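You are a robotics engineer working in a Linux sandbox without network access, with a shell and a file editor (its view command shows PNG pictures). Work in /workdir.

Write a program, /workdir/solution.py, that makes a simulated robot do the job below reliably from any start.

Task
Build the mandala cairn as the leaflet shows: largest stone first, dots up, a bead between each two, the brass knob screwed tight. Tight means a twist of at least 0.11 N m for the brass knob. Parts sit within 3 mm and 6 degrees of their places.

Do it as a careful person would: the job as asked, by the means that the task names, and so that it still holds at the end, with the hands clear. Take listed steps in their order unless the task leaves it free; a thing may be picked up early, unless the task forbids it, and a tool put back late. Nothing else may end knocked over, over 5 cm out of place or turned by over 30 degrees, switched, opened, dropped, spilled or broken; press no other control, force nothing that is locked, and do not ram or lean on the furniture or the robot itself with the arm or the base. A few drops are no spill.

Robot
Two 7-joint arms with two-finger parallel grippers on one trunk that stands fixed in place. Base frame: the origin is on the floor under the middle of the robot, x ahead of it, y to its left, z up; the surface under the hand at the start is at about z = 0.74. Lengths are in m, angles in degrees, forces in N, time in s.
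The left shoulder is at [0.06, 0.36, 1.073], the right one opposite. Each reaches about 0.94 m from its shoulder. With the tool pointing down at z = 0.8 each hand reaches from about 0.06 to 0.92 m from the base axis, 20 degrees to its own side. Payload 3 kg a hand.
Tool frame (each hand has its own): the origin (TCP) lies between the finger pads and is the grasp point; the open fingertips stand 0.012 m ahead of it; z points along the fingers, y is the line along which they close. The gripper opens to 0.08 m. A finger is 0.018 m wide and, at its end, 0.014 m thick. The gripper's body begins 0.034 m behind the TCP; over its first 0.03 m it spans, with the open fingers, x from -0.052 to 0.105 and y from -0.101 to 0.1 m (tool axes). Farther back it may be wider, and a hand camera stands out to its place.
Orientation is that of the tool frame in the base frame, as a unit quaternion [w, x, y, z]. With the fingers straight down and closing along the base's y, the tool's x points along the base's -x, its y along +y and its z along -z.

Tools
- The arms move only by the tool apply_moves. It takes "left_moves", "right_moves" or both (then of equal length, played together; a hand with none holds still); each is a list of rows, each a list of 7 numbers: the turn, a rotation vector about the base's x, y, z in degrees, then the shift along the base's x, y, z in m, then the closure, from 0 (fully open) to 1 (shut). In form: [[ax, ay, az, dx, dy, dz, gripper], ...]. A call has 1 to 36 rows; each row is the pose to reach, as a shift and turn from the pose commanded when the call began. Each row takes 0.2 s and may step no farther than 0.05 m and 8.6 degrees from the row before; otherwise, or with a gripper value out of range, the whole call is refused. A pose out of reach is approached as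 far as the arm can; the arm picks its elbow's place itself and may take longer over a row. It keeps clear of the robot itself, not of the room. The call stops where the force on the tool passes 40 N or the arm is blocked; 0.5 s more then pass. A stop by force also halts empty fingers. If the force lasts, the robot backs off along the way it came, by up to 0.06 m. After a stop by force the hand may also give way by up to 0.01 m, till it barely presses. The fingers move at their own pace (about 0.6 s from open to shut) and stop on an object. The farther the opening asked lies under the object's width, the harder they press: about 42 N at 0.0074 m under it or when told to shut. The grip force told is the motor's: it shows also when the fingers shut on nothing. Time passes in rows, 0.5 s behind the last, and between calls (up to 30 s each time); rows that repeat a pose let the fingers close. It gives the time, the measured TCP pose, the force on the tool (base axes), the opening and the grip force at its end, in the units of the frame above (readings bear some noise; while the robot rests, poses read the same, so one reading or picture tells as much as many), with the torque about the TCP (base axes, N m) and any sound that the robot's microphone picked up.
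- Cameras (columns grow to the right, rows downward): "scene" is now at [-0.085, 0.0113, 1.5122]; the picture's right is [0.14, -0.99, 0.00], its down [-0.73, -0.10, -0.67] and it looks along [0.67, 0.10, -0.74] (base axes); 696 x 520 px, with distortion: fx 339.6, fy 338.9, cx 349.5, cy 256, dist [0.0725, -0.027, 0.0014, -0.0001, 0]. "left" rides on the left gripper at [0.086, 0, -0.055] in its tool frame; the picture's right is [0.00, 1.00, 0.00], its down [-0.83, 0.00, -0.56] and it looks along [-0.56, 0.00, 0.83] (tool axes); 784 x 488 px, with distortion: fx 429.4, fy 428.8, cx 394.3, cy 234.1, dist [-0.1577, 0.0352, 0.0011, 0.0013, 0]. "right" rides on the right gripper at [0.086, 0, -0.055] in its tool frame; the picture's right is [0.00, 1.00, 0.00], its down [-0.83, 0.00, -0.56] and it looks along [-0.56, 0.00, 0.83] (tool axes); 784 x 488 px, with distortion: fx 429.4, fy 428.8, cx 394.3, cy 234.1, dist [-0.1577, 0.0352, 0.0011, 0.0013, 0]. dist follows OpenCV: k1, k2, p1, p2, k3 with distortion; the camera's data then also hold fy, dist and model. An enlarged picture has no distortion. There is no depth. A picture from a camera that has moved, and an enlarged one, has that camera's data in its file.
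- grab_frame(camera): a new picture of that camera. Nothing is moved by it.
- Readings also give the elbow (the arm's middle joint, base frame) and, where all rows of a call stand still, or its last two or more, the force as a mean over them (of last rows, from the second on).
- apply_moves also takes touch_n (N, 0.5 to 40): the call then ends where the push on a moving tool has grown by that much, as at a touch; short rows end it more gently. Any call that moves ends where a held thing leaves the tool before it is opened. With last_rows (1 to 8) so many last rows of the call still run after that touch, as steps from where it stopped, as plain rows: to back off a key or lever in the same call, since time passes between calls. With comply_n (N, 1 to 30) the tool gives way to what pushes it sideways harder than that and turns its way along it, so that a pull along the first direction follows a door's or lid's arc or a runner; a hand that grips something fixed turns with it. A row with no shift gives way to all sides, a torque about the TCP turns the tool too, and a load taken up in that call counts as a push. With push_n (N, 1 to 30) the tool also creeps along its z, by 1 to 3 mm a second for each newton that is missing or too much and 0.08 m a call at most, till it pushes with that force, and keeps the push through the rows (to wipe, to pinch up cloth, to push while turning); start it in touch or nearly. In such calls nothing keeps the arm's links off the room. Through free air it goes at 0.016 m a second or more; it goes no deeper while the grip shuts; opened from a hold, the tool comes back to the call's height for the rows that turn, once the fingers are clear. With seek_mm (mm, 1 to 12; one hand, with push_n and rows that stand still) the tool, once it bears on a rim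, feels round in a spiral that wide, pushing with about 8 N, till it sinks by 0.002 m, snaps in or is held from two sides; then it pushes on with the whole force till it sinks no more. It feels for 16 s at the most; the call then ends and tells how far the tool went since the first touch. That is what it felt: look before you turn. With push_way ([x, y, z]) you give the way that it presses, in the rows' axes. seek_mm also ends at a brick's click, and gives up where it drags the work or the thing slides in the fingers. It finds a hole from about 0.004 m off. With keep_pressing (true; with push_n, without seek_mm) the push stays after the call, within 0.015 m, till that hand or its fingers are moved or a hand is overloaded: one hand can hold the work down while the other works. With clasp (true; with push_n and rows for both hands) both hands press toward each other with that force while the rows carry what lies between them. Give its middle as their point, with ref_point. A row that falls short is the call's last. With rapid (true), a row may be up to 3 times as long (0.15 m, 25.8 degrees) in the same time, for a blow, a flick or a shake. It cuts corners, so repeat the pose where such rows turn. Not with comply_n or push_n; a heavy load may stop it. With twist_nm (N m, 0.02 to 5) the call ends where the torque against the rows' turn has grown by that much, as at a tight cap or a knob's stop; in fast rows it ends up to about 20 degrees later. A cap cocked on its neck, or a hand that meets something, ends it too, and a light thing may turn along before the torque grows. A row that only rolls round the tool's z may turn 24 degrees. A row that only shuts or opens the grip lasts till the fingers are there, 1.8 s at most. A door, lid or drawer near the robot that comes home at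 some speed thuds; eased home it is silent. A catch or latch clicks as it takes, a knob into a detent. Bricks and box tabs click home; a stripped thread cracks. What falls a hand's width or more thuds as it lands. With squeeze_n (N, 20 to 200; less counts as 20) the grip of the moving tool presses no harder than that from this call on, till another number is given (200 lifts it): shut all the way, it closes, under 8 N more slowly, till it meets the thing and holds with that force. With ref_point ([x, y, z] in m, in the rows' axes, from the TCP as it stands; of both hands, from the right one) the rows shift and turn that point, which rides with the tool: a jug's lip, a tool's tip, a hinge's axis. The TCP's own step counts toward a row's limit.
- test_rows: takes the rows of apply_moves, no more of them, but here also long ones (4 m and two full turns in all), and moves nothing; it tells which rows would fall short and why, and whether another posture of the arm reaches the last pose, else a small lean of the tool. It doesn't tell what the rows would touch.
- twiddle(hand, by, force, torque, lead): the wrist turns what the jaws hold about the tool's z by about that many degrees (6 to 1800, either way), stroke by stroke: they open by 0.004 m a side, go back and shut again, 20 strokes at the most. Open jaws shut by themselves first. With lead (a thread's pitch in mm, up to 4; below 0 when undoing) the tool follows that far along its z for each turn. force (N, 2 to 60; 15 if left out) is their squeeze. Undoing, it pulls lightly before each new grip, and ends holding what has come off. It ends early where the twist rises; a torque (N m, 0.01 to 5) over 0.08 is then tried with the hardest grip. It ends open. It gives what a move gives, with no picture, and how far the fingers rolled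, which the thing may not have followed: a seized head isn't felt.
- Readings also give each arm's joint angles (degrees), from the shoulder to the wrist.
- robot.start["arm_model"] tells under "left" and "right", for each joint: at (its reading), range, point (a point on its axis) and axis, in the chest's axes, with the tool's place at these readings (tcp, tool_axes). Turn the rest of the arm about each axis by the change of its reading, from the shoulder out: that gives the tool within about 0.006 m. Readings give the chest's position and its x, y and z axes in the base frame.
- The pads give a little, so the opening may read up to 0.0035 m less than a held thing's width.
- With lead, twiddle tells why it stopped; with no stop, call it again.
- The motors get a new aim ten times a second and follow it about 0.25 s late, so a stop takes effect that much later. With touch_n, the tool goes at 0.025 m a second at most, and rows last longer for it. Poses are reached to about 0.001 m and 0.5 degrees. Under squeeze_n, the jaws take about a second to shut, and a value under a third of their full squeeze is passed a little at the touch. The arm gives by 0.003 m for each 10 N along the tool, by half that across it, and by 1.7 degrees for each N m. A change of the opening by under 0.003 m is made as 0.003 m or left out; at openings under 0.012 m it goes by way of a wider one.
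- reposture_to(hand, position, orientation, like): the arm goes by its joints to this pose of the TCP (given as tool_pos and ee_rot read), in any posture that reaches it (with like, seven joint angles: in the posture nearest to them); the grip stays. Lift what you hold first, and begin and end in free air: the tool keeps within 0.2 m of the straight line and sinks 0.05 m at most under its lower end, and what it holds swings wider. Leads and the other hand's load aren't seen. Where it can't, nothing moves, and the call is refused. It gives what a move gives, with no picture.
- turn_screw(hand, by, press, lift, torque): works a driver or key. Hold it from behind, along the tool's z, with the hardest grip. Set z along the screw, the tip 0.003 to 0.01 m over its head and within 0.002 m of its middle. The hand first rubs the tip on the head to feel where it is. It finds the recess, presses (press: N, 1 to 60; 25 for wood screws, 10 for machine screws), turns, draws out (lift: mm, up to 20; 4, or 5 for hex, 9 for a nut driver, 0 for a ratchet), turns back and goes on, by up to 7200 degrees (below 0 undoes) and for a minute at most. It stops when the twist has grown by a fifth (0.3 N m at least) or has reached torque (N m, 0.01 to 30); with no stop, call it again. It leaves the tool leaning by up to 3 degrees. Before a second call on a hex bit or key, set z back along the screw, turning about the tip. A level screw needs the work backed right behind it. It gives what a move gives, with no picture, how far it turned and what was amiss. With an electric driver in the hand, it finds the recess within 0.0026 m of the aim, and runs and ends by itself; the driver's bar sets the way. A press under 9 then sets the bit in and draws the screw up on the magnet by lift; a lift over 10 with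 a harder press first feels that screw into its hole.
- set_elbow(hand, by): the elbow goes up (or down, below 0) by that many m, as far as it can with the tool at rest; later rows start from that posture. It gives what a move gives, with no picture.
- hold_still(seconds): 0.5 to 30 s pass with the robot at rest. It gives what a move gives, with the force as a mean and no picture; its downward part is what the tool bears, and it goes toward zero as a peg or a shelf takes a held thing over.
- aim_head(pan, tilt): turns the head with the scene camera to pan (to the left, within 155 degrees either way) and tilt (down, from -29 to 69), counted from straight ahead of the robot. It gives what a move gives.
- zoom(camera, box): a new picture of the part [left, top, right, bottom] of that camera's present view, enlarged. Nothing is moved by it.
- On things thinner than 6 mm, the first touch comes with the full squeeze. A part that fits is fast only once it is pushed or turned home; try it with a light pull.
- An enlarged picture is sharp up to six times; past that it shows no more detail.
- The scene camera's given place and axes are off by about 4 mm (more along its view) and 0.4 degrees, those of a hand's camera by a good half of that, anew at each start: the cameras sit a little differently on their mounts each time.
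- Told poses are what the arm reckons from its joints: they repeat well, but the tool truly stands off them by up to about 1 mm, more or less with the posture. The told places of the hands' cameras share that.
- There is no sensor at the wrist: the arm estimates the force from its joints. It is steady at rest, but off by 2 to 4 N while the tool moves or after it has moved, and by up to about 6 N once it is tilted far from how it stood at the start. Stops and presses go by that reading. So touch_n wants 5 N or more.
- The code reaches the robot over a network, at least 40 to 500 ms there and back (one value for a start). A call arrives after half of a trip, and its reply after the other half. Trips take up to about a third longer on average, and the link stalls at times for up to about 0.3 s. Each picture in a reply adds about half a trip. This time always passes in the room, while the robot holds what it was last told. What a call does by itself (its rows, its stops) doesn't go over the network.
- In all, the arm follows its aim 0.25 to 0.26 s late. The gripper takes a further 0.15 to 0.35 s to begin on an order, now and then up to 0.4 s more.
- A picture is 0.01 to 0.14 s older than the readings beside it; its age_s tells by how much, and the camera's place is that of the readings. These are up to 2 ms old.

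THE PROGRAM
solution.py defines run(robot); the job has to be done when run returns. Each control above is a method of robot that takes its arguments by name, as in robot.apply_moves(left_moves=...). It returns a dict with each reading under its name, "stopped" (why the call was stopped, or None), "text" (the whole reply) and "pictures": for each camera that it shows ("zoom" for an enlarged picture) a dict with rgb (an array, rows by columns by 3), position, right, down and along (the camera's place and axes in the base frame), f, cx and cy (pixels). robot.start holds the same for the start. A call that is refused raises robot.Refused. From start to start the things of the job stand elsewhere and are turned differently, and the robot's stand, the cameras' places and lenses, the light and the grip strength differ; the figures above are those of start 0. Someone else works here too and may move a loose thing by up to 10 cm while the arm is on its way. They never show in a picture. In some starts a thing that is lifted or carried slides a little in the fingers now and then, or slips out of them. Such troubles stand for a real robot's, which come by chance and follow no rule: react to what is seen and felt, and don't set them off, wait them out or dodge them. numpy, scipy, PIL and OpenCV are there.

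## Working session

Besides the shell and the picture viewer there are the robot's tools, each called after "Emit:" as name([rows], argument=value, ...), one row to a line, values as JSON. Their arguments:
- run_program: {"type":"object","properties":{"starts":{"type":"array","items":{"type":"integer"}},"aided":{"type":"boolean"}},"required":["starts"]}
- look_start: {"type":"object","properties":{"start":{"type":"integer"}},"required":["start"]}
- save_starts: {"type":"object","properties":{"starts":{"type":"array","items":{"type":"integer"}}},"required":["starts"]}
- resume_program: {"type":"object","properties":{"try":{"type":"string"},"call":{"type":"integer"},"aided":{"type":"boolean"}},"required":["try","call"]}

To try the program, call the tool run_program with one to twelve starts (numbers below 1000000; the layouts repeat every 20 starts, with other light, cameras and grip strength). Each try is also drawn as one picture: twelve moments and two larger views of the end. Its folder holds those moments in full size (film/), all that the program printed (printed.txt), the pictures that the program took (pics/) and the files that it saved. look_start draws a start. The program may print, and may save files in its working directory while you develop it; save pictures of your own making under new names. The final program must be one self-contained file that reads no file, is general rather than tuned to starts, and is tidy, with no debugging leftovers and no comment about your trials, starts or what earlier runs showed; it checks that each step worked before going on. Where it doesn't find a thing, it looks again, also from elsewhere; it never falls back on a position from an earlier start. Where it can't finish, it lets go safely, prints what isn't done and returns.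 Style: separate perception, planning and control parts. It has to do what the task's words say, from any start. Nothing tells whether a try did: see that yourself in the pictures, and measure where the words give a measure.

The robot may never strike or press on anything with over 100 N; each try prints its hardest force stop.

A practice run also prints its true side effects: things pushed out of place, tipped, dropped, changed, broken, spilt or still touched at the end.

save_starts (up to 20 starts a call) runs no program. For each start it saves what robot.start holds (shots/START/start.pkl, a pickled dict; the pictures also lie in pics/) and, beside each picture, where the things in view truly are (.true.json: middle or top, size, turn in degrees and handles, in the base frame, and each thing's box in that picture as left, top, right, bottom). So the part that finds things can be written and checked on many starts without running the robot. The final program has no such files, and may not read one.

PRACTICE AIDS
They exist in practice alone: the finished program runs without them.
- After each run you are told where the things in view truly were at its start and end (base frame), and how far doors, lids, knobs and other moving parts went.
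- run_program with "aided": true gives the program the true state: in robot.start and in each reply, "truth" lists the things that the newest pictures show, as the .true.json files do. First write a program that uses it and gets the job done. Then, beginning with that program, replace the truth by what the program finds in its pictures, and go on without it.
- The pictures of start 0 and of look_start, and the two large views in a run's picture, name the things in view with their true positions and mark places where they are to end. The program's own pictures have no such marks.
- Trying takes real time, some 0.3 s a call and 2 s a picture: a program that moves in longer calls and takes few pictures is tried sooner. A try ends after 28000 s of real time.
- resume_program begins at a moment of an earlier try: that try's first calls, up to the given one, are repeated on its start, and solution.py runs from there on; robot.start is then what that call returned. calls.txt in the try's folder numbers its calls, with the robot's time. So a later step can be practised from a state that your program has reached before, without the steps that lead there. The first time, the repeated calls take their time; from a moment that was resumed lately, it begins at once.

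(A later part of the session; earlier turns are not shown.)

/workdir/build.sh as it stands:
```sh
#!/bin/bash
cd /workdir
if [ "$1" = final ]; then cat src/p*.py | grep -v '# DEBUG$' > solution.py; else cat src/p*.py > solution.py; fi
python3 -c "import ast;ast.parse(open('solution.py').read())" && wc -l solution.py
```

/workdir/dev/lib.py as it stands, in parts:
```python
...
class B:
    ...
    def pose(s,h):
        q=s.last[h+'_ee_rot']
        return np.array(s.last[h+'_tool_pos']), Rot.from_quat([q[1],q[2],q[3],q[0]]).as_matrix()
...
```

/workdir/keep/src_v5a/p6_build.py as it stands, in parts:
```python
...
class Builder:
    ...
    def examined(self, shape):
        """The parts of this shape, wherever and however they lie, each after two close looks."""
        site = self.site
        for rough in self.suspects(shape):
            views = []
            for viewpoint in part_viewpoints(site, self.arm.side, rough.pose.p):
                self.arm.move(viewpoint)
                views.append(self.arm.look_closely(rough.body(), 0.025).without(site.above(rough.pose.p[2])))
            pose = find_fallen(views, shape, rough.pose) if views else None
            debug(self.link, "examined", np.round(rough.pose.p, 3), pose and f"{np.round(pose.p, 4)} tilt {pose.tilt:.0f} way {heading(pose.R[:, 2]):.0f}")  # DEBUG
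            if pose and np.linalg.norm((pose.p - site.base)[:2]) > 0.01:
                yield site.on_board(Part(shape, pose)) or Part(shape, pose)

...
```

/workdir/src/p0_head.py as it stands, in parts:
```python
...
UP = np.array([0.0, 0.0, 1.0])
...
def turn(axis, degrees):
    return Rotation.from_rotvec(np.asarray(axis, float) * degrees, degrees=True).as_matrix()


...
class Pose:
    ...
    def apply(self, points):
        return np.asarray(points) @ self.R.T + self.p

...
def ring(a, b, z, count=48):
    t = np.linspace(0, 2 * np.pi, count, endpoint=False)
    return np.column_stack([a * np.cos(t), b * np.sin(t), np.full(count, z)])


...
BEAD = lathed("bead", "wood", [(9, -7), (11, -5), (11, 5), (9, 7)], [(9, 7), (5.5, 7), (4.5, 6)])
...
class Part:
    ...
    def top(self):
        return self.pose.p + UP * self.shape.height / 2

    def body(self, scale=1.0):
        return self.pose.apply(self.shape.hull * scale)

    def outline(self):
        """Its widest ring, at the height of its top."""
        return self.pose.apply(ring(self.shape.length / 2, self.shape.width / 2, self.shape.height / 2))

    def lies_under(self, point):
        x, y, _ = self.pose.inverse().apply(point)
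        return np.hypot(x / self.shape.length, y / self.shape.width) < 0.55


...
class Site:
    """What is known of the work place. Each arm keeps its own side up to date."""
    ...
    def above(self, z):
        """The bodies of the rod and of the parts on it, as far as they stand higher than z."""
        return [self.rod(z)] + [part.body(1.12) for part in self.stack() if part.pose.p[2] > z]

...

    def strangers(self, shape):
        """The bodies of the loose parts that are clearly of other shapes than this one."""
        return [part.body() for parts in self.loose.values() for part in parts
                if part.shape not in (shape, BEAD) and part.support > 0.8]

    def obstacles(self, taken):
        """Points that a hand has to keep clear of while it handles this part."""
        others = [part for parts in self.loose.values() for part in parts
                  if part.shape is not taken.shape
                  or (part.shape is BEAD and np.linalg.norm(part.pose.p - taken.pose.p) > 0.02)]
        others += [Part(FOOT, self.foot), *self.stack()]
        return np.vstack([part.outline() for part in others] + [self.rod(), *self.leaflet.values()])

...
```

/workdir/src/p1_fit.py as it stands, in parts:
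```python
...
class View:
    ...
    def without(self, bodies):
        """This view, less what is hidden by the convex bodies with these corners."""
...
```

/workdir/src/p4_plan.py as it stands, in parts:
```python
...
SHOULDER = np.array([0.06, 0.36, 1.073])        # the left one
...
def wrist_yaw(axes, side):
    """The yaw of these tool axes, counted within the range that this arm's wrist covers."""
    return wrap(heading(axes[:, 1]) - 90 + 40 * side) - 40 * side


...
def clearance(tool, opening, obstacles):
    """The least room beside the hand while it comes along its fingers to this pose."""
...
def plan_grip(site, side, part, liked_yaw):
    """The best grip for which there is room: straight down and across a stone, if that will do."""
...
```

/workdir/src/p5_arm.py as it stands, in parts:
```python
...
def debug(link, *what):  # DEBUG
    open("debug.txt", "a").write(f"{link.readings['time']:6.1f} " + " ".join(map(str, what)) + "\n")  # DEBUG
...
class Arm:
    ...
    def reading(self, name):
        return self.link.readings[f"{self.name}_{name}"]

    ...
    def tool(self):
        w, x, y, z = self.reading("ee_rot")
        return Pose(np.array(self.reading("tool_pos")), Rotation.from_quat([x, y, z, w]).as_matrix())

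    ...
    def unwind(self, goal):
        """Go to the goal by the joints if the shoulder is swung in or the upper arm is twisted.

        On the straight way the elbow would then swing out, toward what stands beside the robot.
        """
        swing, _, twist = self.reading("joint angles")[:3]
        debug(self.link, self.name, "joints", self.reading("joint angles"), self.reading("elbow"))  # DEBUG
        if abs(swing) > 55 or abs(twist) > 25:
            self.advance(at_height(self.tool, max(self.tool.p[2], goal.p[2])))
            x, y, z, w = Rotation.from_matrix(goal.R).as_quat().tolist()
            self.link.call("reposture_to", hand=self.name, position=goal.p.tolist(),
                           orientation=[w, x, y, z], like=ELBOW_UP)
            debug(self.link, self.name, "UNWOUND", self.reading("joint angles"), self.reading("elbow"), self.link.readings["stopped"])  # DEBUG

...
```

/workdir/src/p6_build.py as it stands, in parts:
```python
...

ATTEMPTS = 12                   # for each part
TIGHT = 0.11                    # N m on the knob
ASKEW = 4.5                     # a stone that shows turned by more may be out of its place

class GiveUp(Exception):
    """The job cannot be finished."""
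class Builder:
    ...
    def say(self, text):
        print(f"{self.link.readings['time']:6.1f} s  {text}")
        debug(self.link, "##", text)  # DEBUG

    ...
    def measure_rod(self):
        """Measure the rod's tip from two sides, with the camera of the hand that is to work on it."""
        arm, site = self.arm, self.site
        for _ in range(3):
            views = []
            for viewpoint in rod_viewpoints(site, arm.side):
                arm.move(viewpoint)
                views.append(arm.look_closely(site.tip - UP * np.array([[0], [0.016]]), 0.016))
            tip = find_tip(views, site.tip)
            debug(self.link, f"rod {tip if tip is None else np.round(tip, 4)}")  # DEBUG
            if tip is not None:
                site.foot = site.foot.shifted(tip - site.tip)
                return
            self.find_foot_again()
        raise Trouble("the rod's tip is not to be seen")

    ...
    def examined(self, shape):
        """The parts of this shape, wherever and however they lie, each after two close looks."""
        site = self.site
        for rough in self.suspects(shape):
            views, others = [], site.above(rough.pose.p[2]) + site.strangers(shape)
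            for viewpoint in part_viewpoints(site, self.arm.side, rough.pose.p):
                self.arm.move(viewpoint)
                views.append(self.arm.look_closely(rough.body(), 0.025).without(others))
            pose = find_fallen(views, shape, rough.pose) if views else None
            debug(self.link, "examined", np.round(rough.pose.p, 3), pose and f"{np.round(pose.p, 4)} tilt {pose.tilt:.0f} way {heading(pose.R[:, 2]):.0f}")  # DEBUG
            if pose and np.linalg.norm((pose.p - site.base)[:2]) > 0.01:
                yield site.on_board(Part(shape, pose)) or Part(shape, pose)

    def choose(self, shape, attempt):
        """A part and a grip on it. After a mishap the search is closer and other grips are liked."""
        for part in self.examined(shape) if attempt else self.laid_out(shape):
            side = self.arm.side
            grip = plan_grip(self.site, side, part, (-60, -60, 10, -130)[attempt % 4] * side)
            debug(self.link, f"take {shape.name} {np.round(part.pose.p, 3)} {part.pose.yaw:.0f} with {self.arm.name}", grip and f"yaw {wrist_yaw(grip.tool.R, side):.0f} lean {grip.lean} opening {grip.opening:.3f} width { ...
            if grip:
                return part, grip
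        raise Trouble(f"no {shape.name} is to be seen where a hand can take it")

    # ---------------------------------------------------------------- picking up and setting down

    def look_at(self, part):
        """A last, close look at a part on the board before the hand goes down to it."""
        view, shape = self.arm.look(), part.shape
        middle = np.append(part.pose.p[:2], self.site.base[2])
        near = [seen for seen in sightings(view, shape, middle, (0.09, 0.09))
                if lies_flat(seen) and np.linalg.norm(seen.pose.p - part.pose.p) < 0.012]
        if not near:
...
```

View /workdir/runs/048_start36/film.png

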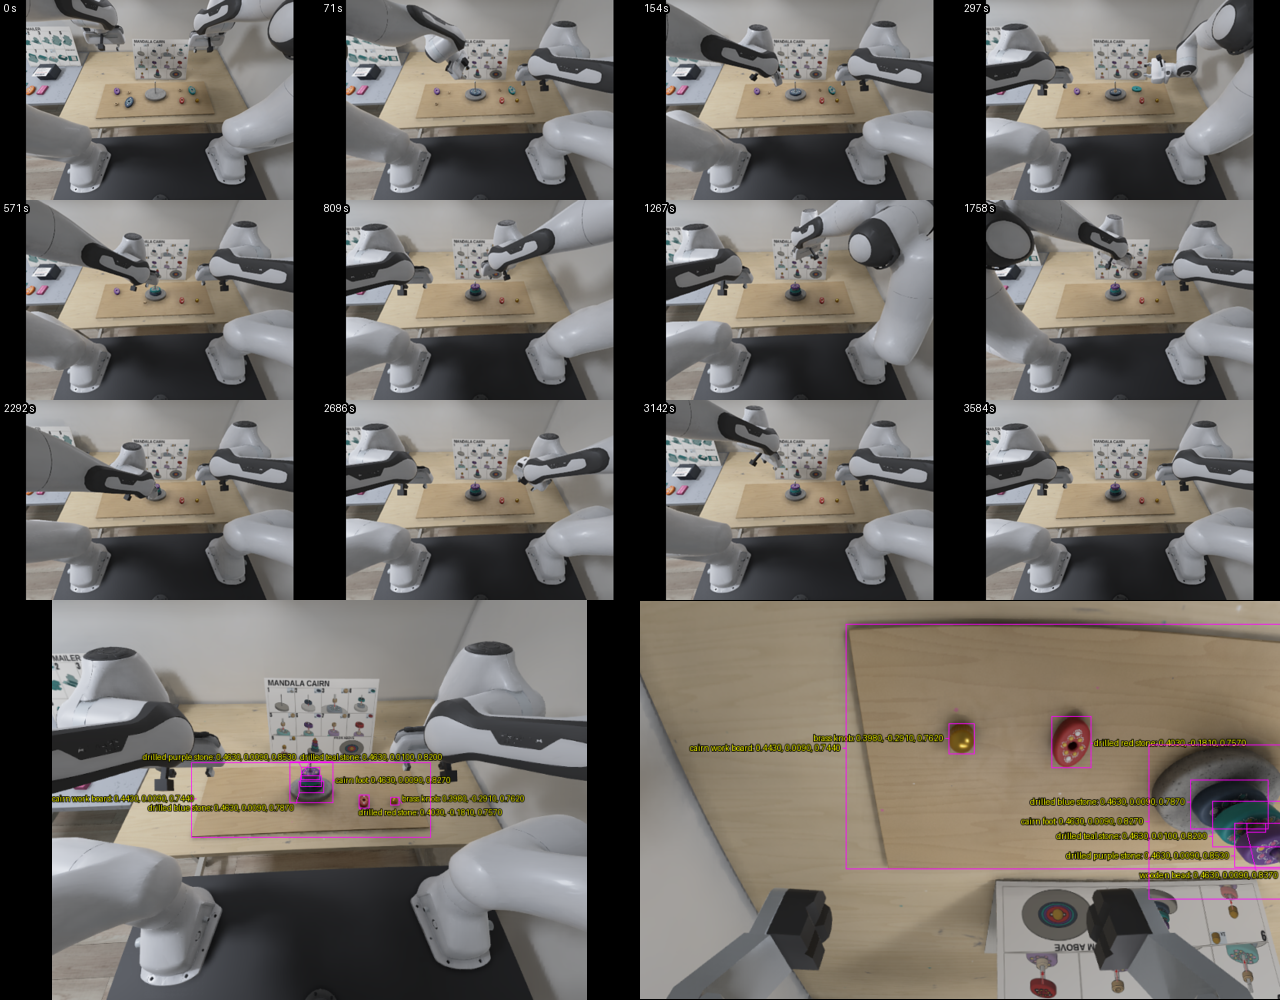

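```bash
cd /workdir; awk '$1>1880 && $1<1965' runs/048_start36/debug.txt | grep -v "ELBOW OUT left" | cut -c1-230 | head -60; echo; awk '$1>726 && $1<1020' runs/048_start36/debug.txt | grep "examined\|suspects" | cut -c1-250; echo; grep -v " joints \|ELBOW" runs/048_start9/debug.txt | awk '$1>515 && $1<725' | cut -c1-220
```

```text
1894.5 examined [0.649 0.011 0.76 ] None
1894.5 ## no bead is to be seen where a hand can take it
1894.5 left joints [6.0, -49.2, 4.9, 168.4, 4.4, 60.9, 7.1] [-0.1249, 0.3721, 1.3419]
1894.5 right joints [46.8, 19.5, -9.5, 110.3, 4.0, 50.5, 3.1] [0.1949, -0.2369, 1.344]
1909.1 ELBOW OUT right apply_moves 0.084 [37.7, -33.6, -15.8, 160.3, -11.2, 52.6, 24.5] [0.3763, -0.2293, 1.006]
1910.5 ELBOW OUT right apply_moves 0.117 [30.5, -49.5, -17.0, 167.3, -14.6, 62.0, 26.0] [0.3336, -0.2906, 1.019]
1910.5 left joints [6.0, -49.2, 4.9, 168.4, 4.4, 60.9, 7.1] [-0.1249, 0.3721, 1.3419]
1910.5 right joints [30.5, -49.5, -17.0, 167.3, -14.6, 62.0, 26.0] [-0.0909, -0.477, 1.3379]
1910.5 suspects 0.16 left [0.622 0.172 0.76 ] 0.10 left [0.619 0.11  0.76 ] 0.31 right [ 0.377 -0.297  0.76 ] -0.04 right [0.614 0.045 0.76 ]
1913.7 ELBOW OUT right apply_moves 0.126 [37.6, -42.9, -25.3, 164.3, -20.2, 57.6, -2.6] [0.3613, -0.2863, 1.0065]
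1915.3 ELBOW OUT right apply_moves 0.132 [46.4, -37.4, -34.7, 160.8, -25.4, 54.3, -31.4] [0.3894, -0.2813, 0.9936]
1916.9 ELBOW OUT right apply_moves 0.133 [56.1, -32.8, -44.7, 156.7, -29.1, 52.0, -61.5] [0.4166, -0.2757, 0.9816]
1918.5 ELBOW OUT right apply_moves 0.132 [66.8, -29.3, -55.8, 152.6, -31.7, 49.6, -92.4] [0.4441, -0.2711, 0.9686]
1920.2 ELBOW OUT right apply_moves 0.127 [78.9, -26.9, -67.7, 148.1, -34.1, 48.2, -123.4] [0.4721, -0.2656, 0.9568]
1920.2 STOPPED stopped in row 4 (right hand): the arm was blocked; the commanded pose is now the measured one
1924.2 ELBOW OUT right apply_moves 0.157 [60.1, -33.2, -60.9, 154.8, -39.3, 50.3, -130.5] [0.4421, -0.3446, 0.9538]
1924.2 ## the right hand did not get to [ 0.434 -0.379  0.956]: stopped in row 4 (right hand): the arm was blocked; the commanded pose is now the measured one
1924.2 left joints [6.0, -49.2, 4.9, 168.3, 4.4, 61.0, 7.1] [-0.1249, 0.3721, 1.3419]
1924.2 right joints [60.1, -33.2, -60.9, 154.8, -39.3, 50.3, -130.5] [0.0529, -0.517, 1.359]
1924.2 STOPPED stopped in row 3 (right hand): the arm was blocked (forearm on something outside); the commanded pose is now the measured one
1925.5 ELBOW OUT right apply_moves 0.170 [57.1, -38.2, -54.8, 152.8, -37.8, 57.7, -130.5] [0.4417, -0.3441, 0.9938]
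1929.8 right UNWOUND [13.1, -48.4, 1.1, 168.1, 1.1, 60.1, 13.4] [-0.1169, -0.399, 1.345] None
1929.8 left joints [6.0, -49.2, 4.9, 168.3, 4.4, 61.0, 7.1] [-0.1249, 0.3721, 1.3419]
1929.8 right joints [13.1, -48.4, 1.1, 168.1, 1.1, 60.1, 13.4] [-0.1169, -0.399, 1.345]
1929.8 suspects -0.04 left [ 0.626 -0.031  0.76 ] 0.44 left [0.692 0.451 0.76 ] 0.31 right [ 0.377 -0.298  0.76 ] 0.07 right [ 0.421 -0.066  0.76 ]
1929.8 left joints [6.0, -49.2, 4.9, 168.3, 4.4, 61.0, 7.1] [-0.1249, 0.3721, 1.3419]
1929.8 right joints [13.1, -48.4, 1.1, 168.1, 1.1, 60.1, 13.4] [-0.1169, -0.399, 1.345]
1937.0 examined [0.692 0.451 0.76 ] None
1937.0 left joints [-9.6, 10.5, -4.8, 123.3, 1.3, 46.2, -7.1] [0.195, 0.3902, 1.3691]
1937.0 right joints [13.1, -48.4, 1.1, 168.1, 1.1, 60.1, 13.4] [-0.1169, -0.4, 1.3449]
1955.6 ELBOW OUT right apply_moves 0.055 [19.6, -39.9, -6.3, 165.0, -4.9, 55.0, -14.6] [0.361, -0.2861, 1.0066]
1957.2 ELBOW OUT right apply_moves 0.063 [26.3, -32.5, -13.7, 161.7, -9.6, 50.6, -43.8] [0.3889, -0.2813, 0.9937]
1958.8 ELBOW OUT right apply_moves 0.063 [33.0, -26.1, -21.0, 158.2, -12.8, 46.8, -73.9] [0.4171, -0.2769, 0.9815]
1960.4 ELBOW OUT right apply_moves 0.054 [40.2, -19.7, -28.4, 154.0, -13.3, 44.4, -106.1] [0.4441, -0.2721, 0.9688]
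1964.1 ELBOW OUT right apply_moves 0.091 [35.4, -25.3, -41.6, 157.8, -24.0, 44.2, -146.6] [0.433, -0.3811, 0.9558]
1964.1 examined [ 0.377 -0.298  0.76 ] [ 0.3955 -0.2888  0.7626] tilt 79 way -51
1964.1 take bead [ 0.396 -0.289  0.763] 32 with right None

 726.5 suspects -0.04 left [ 0.628 -0.032  0.76 ] 0.16 left [0.622 0.17  0.76 ] 0.07 right [ 0.419 -0.064  0.76 ] 0.01 right [0.613 0.002 0.76 ]
 735.3 examined [0.622 0.17  0.76 ] None
 763.6 examined [ 0.419 -0.064  0.76 ] None
 789.9 examined [0.613 0.002 0.76 ] None
 819.3 examined [ 0.628 -0.032  0.76 ] None
 846.0 examined [0.218 0.298 0.76 ] None
 846.0 examined [0.224 0.406 0.76 ] None
 862.1 examined [ 0.631 -0.031  0.76 ] None
 879.9 examined [0.664 0.104 0.76 ] None
 907.8 examined [ 0.653 -0.025  0.76 ] None
 932.0 examined [ 0.424 -0.061  0.76 ] None
 962.2 examined [0.659 0.018 0.76 ] None
 962.2 examined [ 0.22  -0.285  0.76 ] None
 996.5 examined [0.673 0.041 0.76 ] None
1019.3 examined [0.652 0.017 0.76 ] None

 519.2 ## SPOIL bead beside the foot
 524.6 heard: thud
 526.8 ## dropped on purpose
 529.7 seated bead [-1.3  0.8  1.6] yaw -0.0 support 0.47
 534.7 rod [0.663  0.01   0.9062]
 538.3 seated bead [1.2 1.  1.1] yaw 0.0 support 0.48
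 538.3 ## the bead is not on the rod
 544.5 suspects 0.80 left [0.553 0.13  0.756] 0.12 left [0.55  0.128 0.76 ] 0.13 left [0.892 0.135 0.76 ] 0.82 right [ 0.633 -0.077  0.756] 0.09 right [ 0.629 -0.077  0.76 ] 0.22 right [ 0.814 -0.21   0.76 ]
 552.7 examined [ 0.633 -0.077  0.756] [ 0.6324 -0.0771  0.7567] tilt 0 way -1
 552.7 take bead [ 0.632 -0.077  0.756] -1 with right yaw 30 lean -25 opening 0.046 width 0.022 room 0.003
 552.7 ## the bead has to be laid right first
 563.7 ## the fingers met something over the bead
 572.0 suspects 0.79 left [0.553 0.13  0.756] 0.12 left [0.55  0.129 0.76 ] 0.13 left [0.893 0.135 0.76 ] 0.85 right [ 0.633 -0.077  0.756] 0.09 right [ 0.629 -0.077  0.76 ] 0.22 right [ 0.814 -0.21   0.76 ]
 579.5 examined [ 0.633 -0.077  0.756] [ 0.6324 -0.0772  0.7566] tilt 0 way -49
 579.5 take bead [ 0.632 -0.077  0.756] -1 with right yaw 30 lean -25 opening 0.046 width 0.022 room 0.003
 579.5 ## the bead has to be laid right first
 589.5 ## the fingers met something over the bead
 598.0 suspects 0.75 left [0.553 0.129 0.756] 0.12 left [0.55  0.128 0.76 ] 0.13 left [0.893 0.135 0.76 ] 0.84 right [ 0.633 -0.077  0.756] 0.09 right [ 0.629 -0.077  0.76 ] 0.22 right [ 0.814 -0.21   0.76 ]
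 606.4 examined [ 0.633 -0.077  0.756] [ 0.6321 -0.0773  0.7573] tilt 0 way -34
 606.4 take bead [ 0.632 -0.077  0.756] -1 with right yaw 30 lean -25 opening 0.046 width 0.022 room 0.003
 606.4 ## the bead has to be laid right first
 616.9 ## the fingers met something over the bead
 625.9 suspects 0.76 left [0.553 0.13  0.756] 0.12 left [0.55  0.128 0.76 ] 0.13 left [0.893 0.135 0.76 ] 0.79 right [ 0.633 -0.077  0.756] 0.08 right [ 0.629 -0.075  0.76 ] 0.22 right [ 0.814 -0.212  0.76 ]
 632.7 examined [ 0.633 -0.077  0.756] [ 0.6322 -0.0773  0.757 ] tilt 0 way -44
 632.7 take bead [ 0.632 -0.077  0.756] -0 with right yaw 30 lean -25 opening 0.046 width 0.022 room 0.003
 632.7 ## the bead has to be laid right first
 659.0 release [ 0.553 -0.11   0.767] [ 0.37 -0.21 -0.91] tilt 0 short -0.0001 [33.7, 32.6, -7.3, 125.3, -64.8, 19.0, 119.3]
 669.6 suspects 0.74 left [0.553 0.13  0.756] 0.12 left [0.55  0.129 0.76 ] 0.13 left [0.893 0.135 0.76 ] 0.70 right [ 0.554 -0.109  0.756] 0.12 right [ 0.551 -0.113  0.76 ] 0.21 right [ 0.814 -0.2    0.76 ]
 678.0 examined [0.553 0.13  0.756] [0.5534 0.1304 0.7561] tilt 1 way -28
 678.0 take bead [0.553 0.13  0.756] -1 with left yaw -60 lean 0 opening 0.046 width 0.022 room 0.064
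 687.4 rod [0.6659 0.0109 0.9059]
 708.6 foot support 0.84375
 708.6 held bead [ 0.3  0.1 10.5] at [0.6662 0.012  0.9286] yaw -0.0 abs 0.3 tilt 1.1 support 0.94 gap 0.0208
 716.0 in [0.666  0.0102 0.8747] short -0.0002 F [0.4, 1.9, 2.5]
 716.0 held bead [ 0.2  0.1 10.6] at [0.6662 0.0105 0.8641] yaw -0.0 abs -0.1 tilt 0.4 support 0.83 gap 0.0208
 722.3 seated bead [-0.7 -0.6 -1.4] yaw 0.0 support 0.93
 722.3 ## the bead is on the rod
```

```bash
cd /workdir; python3 - <<'E'
def sub(f, a, b):
    s=open(f).read(); assert s.count(a)==1,(f,a,s.count(a)); open(f,'w').write(s.replace(a,b))
P='src/p4_plan.py'; A='src/p5_arm.py'; B='src/p6_build.py'; F='src/p3_find.py'; H='src/p0_head.py'
sub(H,'''        """Its widest ring, at the height of its top."""
        return self.pose.apply(ring(self.shape.length / 2, self.shape.width / 2, self.shape.height / 2))
''','''        """Its widest ring, repeated at several heights up to its top."""
        return self.pose.apply(np.vstack([ring(self.shape.length / 2, self.shape.width / 2, z)
                                          for z in np.linspace(-0.3, 0.5, 3) * self.shape.height]))
''')
sub(H,'''    def strangers(self, shape):
        """The bodies of the loose parts that are clearly of other shapes than this one."""
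        return [part.body() for parts in self.loose.values() for part in parts
                if part.shape not in (shape, BEAD) and part.support > 0.8]
''','''    def is_free_for(self, shape, point):
        """Whether a loose part of this shape can lie here: off the rod, and not inside another part."""
        others = [part for parts in self.loose.values() for part in parts if part.shape not in (shape, BEAD)]
        return (np.linalg.norm((point - self.base)[:2]) > 0.01
                and not any(part.lies_under(point) and point[2] < part.top[2] for part in others))
''')
sub(B,'''            views, others = [], site.above(rough.pose.p[2]) + site.strangers(shape)
''','''            views = []
''')
sub(B,'''.without(others))''','''.without(site.above(rough.pose.p[2])))''')
sub(B,'''            if pose and np.linalg.norm((pose.p - site.base)[:2]) > 0.01:''','''            if pose and site.is_free_for(shape, pose.p):''')
s=open(B).read()
a=s.index('    def choose(self'); b=s.index('    # ---------------------------------------------------------------- picking up')
s=s[:a]+'''    def choose(self, shape, attempt):
        """A part and a grip on it. After a mishap the search is closer and other grips are liked."""
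        for search in [self.laid_out] * (attempt == 0) + [self.examined] * SEARCHES:
            for part in search(shape):
                side = self.arm.side
                grip = plan_grip(self.site, side, part, (-60, -60, 10, -130)[attempt % 4] * side)
                debug(self.link, f"take {shape.name} {np.round(part.pose.p, 3)} {part.pose.yaw:.0f} with {self.arm.name}", grip and f"yaw {wrist_yaw(grip.tool.R, side):.0f} lean {grip.lean} opening {grip.opening:.3f} width {grip.width:.3f} room {clearance(grip.tool, grip.opening, self.site.obstacles(part)):.3f}")  # DEBUG
                if grip:
                    return part, grip
            self.say(f"no {shape.name} shows where a hand can take it")
        raise GiveUp(f"the {shape.name} is lost")

'''+s[b:]
s=s.replace('''ATTEMPTS = 12                   # for each part
''','''ATTEMPTS = 12                   # for each part
SEARCHES = 3                    # for a part that does not show
''')
open(B,'w').write(s)
sub(A,'''        """Go to the goal by the joints if the shoulder is swung in or the upper arm is twisted.

        On the straight way the elbow would then swing out, toward what stands beside the robot.
        """''','''        """Go to the goal by the joints if the arm has strayed from its upright plane.

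        On the straight way the elbow would then swing out, toward what stands beside the robot.
        """''')
sub(A,'''        if abs(swing) > 55 or abs(twist) > 25:''','''        if abs(swing) > 55 or abs(twist) > 25 or self.side * self.reading("elbow")[1] > SHOULDER[1] + 0.08:''')
E
cat > dev/t38.py <<'E'
exec(open('/workdir/dev/tools.py').read())
for fx,fy in ((0.463,0.009),(0.613,0.109),(0.663,0.009),(0.713,-0.091)):
  for thr in (1,3,5):
    for gap in (0,0.004):
        site=Site(Pose(np.array([fx,fy,0.763]),turn(UP,90)),thr)
        out=[]
        for ang in range(0,360,20):
            t=np.radians(ang); p=np.array([0.055*np.cos(t),0.08*np.sin(t),0]); n=np.array([np.cos(t)/0.055,np.sin(t)/0.08,0]); n/=np.linalg.norm(n)
            part=Part(BEAD,Pose(site.base+p+n*(0.011+gap)+UP*0.007))
            best=None
            for side in (1,-1):
                g=plan_grip(site,side,part,-60*side)
                if g:
                    r=clearance(g.tool,g.opening,site.obstacles(part))
                    if best is None or r>best[0]: best=(r,g.lean)
            out.append('  --  ' if best is None else f'{best[0]*1000:2.0f}/{-best[1]:<3d}')
        print(fx,thr,gap,''.join(out))
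E
python3 dev/t38.py; grep -h "joints" runs/036_start300*/debug.txt | python3 -c "
import sys,re
v=[abs(float(l.split('[')[2].split(',')[1])) for l in sys.stdin if 'ELBOW' not in l and l.count('[')>=2]
import numpy as np; print(len(v),np.sort(v)[-12:])"
```

```text
0.463 1 0  1/25  1/25  1/25  1/25  1/25  1/25  1/25  1/25  1/25  1/25  1/25  1/25  1/25  1/25  1/25  1/25  1/25  1/25 
0.463 1 0.004  4/25  4/25  4/25  4/25  4/25  4/25  4/25  4/25  4/25  4/25  4/25  4/25  4/25  4/25  4/25  4/25  4/25  4/25 
0.463 3 0  1/25  1/25  1/25  1/25  1/25  1/25  1/25  1/25  1/25  1/25  1/25  1/25  1/25  1/25  1/25  1/25  1/25  1/25 
0.463 3 0.004  4/25  4/25  4/25  4/25  4/25  4/25  4/25  4/25  4/25  4/25  4/25  4/25  4/25  4/25  4/25  4/25  4/25  4/25 
0.463 5 0  1/25  1/25  1/25  1/25  1/25  1/25  1/25  1/25  1/25  1/25  1/25  1/25  1/25  1/25  1/25  1/25  1/25  1/25 
0.463 5 0.004  4/25  4/25  4/25  4/25  4/25  4/25  4/25  4/25  4/25  4/25  4/25  4/25  4/25  4/25  4/25  4/25  4/25  4/25 
0.613 1 0  1/25  1/25  1/25  1/25  1/25  1/25  1/25  1/25  1/25  1/25  1/25  1/25  1/25  1/25  1/25  1/25  1/25  1/25 
0.613 1 0.004  4/25  4/25  4/25  4/25  4/25  4/25  4/25  4/25  4/25  4/25  4/25  4/25  4/25  4/25  4/25  4/25  4/25  4/25 
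0.613 3 0  1/25  1/25  1/25  1/25  1/25  1/25  1/25  1/25  1/25  1/25  1/25  1/25  1/25  1/25  1/25  1/25  1/25  1/25 
0.613 3 0.004  4/25  4/25  4/25  4/25  4/25  4/25  4/25  4/25  4/25  4/25  4/25  4/25  4/25  4/25  4/25  4/25  4/25  4/25 
0.613 5 0  1/25  1/25  1/25  1/25  1/25  1/25  1/25  1/25  1/25  1/25  1/25  1/25  1/25  1/25  1/25  1/25  1/25  1/25 
0.613 5 0.004  4/25  4/25  4/25  4/25  4/25  4/25  4/25  4/25  4/25  4/25  4/25  4/25  4/25  4/25  4/25  4/25  4/25  4/25 
0.663 1 0   --    --   1/25  1/25  1/25  1/25  1/25  1/25  1/25  1/25  1/25  1/25  1/25  1/25  1/25  1/25  1/25   --  
0.663 1 0.004   --    --   4/25  4/25  4/25  4/25  4/25  4/25  4/25  4/25  4/25  4/25  4/25  4/25  4/25  4/25  2/25   --  
0.663 3 0   --    --   1/25  1/25  1/25  1/25  1/25  1/25  1/25  1/25  1/25  1/25  1/25  1/25  1/25  1/25  1/25   --  
0.663 3 0.004   --    --   4/25  4/25  4/25  4/25  4/25  4/25  4/25  4/25  4/25  4/25  4/25  4/25  4/25  4/25  2/25   --  
0.663 5 0   --    --   1/25  1/25  1/25  1/25  1/25  1/25  1/25  1/25  1/25  1/25  1/25  1/25  1/25  1/25  1/25   --  
0.663 5 0.004   --    --   4/25  4/25  4/25  4/25  4/25  4/25  4/25  4/25  4/25  4/25  4/25  4/25  4/25  4/25  2/25   --  
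0.713 1 0   --    --    --    --   1/25  1/25  1/25  1/25  1/25  1/25  1/25  1/25  1/25  1/25  1/25  1/25   --    --  
0.713 1 0.004   --    --    --    --   4/25  4/25  4/25  4/25  4/25  4/25  4/25  4/25  4/25  4/25  4/25  4/25   --    --  
0.713 3 0   --    --    --    --   1/25  1/25  1/25  1/25  1/25  1/25  1/25  1/25  1/25  1/25  1/25  1/25   --    --  
0.713 3 0.004   --    --    --    --   4/25  4/25  4/25  4/25  4/25  4/25  4/25  4/25  4/25  4/25  4/25  4/25   --    --  
0.713 5 0   --    --    --    --   1/25  1/25  1/25  1/25  1/25  1/25  1/25  1/25  1/25  1/25  1/25  1/25   --    --  
0.713 5 0.004   --    --    --    --   4/25  4/25  4/25  4/25  4/25  4/25  4/25  4/25  4/25  4/25  4/25  4/25   --    --  
127 [0.3601 0.3608 0.3609 0.361  0.3612 0.3619 0.362  0.3621 0.365  0.3652
 0.3661 0.539 ]
```

```bash
cd /workdir; rm -rf keep/src_v5; cp -r src keep/src_v5; ./build.sh final; cp solution.py keep/v5_final.py; md5sum solution.py; awk 'length>110{print FILENAME": "FNR": "length}' solution.py; grep -n -i "debug\|open(\|truth" solution.py; python3 - <<'E'
import ast,re,collections
s=open('/workdir/solution.py').read(); t=ast.parse(s)
names=set()
for n in ast.walk(t):
    if isinstance(n,(ast.FunctionDef,ast.ClassDef)): names.add(n.name)
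    if isinstance(n,ast.Name) and isinstance(n.ctx,ast.Store): names.add(n.id)
    if isinstance(n,ast.Attribute) and isinstance(n.ctx,ast.Store): names.add(n.attr)
    if isinstance(n,ast.arg): names.add(n.arg)
    if isinstance(n,ast.alias): names.add(n.asname or n.name)
loads=collections.Counter([n.id for n in ast.walk(t) if isinstance(n,ast.Name) and isinstance(n.ctx,ast.Load)]+[n.attr for n in ast.walk(t) if isinstance(n,ast.Attribute) and isinstance(n.ctx,ast.Load)])
print('unused:',[n for n in names if not loads[n]])
import builtins
print('undefined:',{n.id for n in ast.walk(t) if isinstance(n,ast.Name) and isinstance(n.ctx,ast.Load)}-names-set(dir(builtins))-{h.name for h in ast.walk(t) if isinstance(h,ast.ExceptHandler)})
for f in ast.walk(t):
    if isinstance(f,ast.FunctionDef):
        st={n.id for n in ast.walk(f) if isinstance(n,ast.Name) and isinstance(n.ctx,ast.Store)}|{a.arg for a in f.args.args}
        ld={n.id for n in ast.walk(f) if isinstance(n,ast.Name) and isinstance(n.ctx,ast.Load)}
        u=st-ld-{'_','self'}
        if u: print(f.name,u)
E
sed -n '/^class Trouble/,+3p' solution.py | head; grep -n -B4 "^class Trouble" solution.py; sed -n '/def add_part/,$p' solution.py
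```

```text
1599 solution.py
3cedfe86a9ea8e42c1dc4b7438e08865  solution.py
unused: ['__matmul__', '__init__', '_']
undefined: set()
class Trouble(Exception):
    """A step did not work. It can be tried again."""


945-# ======================================================================================
946-# Control: the arms
947-# ======================================================================================
948-
949:class Trouble(Exception):
    def add_part(self):
        """Fetch the next part and put it on the rod, beginning anew whenever a step fails."""
        shape = CAIRN[self.site.threaded]
        for attempt in range(ATTEMPTS):
            try:
                part, grip = self.choose(shape, attempt)
                if grip.lean or not self.site.on_board(part):
                    self.lay_right(part, grip)
                    continue
                self.measure_rod()
                self.pick_up(part, grip)
                if shape is KNOB:
                    self.start_knob()
                else:
                    self.thread(self.site.next_place())
            except Trouble as trouble:
                self.say(trouble)
                self.put_back()
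                if not isinstance(trouble, Slipped):
                    continue
            pose = self.see_on_rod(self.site.next_place())
            if not pose and shape is not KNOB:
                self.measure_rod()
                pose = self.see_on_rod(self.site.next_place())
            if pose:
                self.square_up(pose)
                self.site.threaded += 1
                self.say(f"the {shape.name} is on the rod")
                return
            self.say(f"the {shape.name} is not on the rod")
        raise GiveUp(f"the {shape.name} could not be put on the rod")

    def top_if_askew(self):
        """See that the knob is down. Returns the top stone's pose if the knob has turned it out of line."""
        stone, knob = self.site.stack()[-2:]
        if not self.see_on_rod(knob):
            raise GiveUp("the knob resists turning, but it does not show down on the top stone")
        pose, support = find_seated(self.arm.look().without([knob.body(1.1)]), stone.shape, stone.pose)
        return pose if support > 0.68 and abs(wrap(pose.yaw - stone.pose.yaw, 180)) > ASKEW else None

    def fasten(self):
        """Tighten the knob. If that leaves the top stone askew, turn it back and tighten once more."""
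        for tries_left in (2, 1, 0):
            self.tighten_knob()
            pose, stone = self.top_if_askew(), self.site.stack()[-2]
            if not pose:
                return
            if tries_left:
                self.say(f"the {stone.shape.name} is not in line under the knob")
                self.turn_on_rod(stone, pose, wrap(stone.pose.yaw - pose.yaw, 180))
                self.look_at_stack()
        self.undone.append(f"keeping the {stone.shape.name} in line")

    def build(self):
        self.get_bearings()
        while self.site.threaded < len(CAIRN):
            self.add_part()
        self.fasten()
        self.go_to_posts()
        self.say("the cairn is built and the knob is tight")
        if self.undone:
            self.say(f"not done: {', '.join(self.undone)}")

    def give_up(self, reason):
        loose = CAIRN[self.site.threaded:] if self.site else CAIRN
        self.undone += [f"adding the {shape.name}" for shape in loose] + ["tightening the knob"]
        self.say(f"giving up: {reason}; not done: {', '.join(self.undone)}")
        if self.site:
            self.put_back()
            self.go_to_posts()


def run(robot):
    builder = Builder(robot)
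    try:
        builder.build()
    except (GiveUp, Trouble, robot.Refused) as reason:
        try:
            builder.give_up(reason)
        except (Trouble, robot.Refused) as trouble:
            builder.say(f"the hands could not be taken clear: {trouble}")
```

```bash
cd /workdir; sed -i 's/^                self.look_at_stack()$/                self.look_at_stack()        # brings the hand back over the knob/' src/p6_build.py; grep -n "look_at_stack" src/p6_build.py; rm -rf keep/src_v5; cp -r src keep/src_v5; ./build.sh final; cp solution.py keep/v5_final.py; md5sum solution.py
```

```text
118:        from_above = refit_foot([self.look_at_stack()], site, 0.005) or site.foot
122:    def look_at_stack(self):
129:        view = self.look_at_stack().without([] if seat.shape is KNOB else [self.site.rod(seat.top[2])])
475:                self.look_at_stack()        # brings the hand back over the knob
1599 solution.py
da00e38f946e9dee4fa1b9d9ff42a77d  solution.py
```

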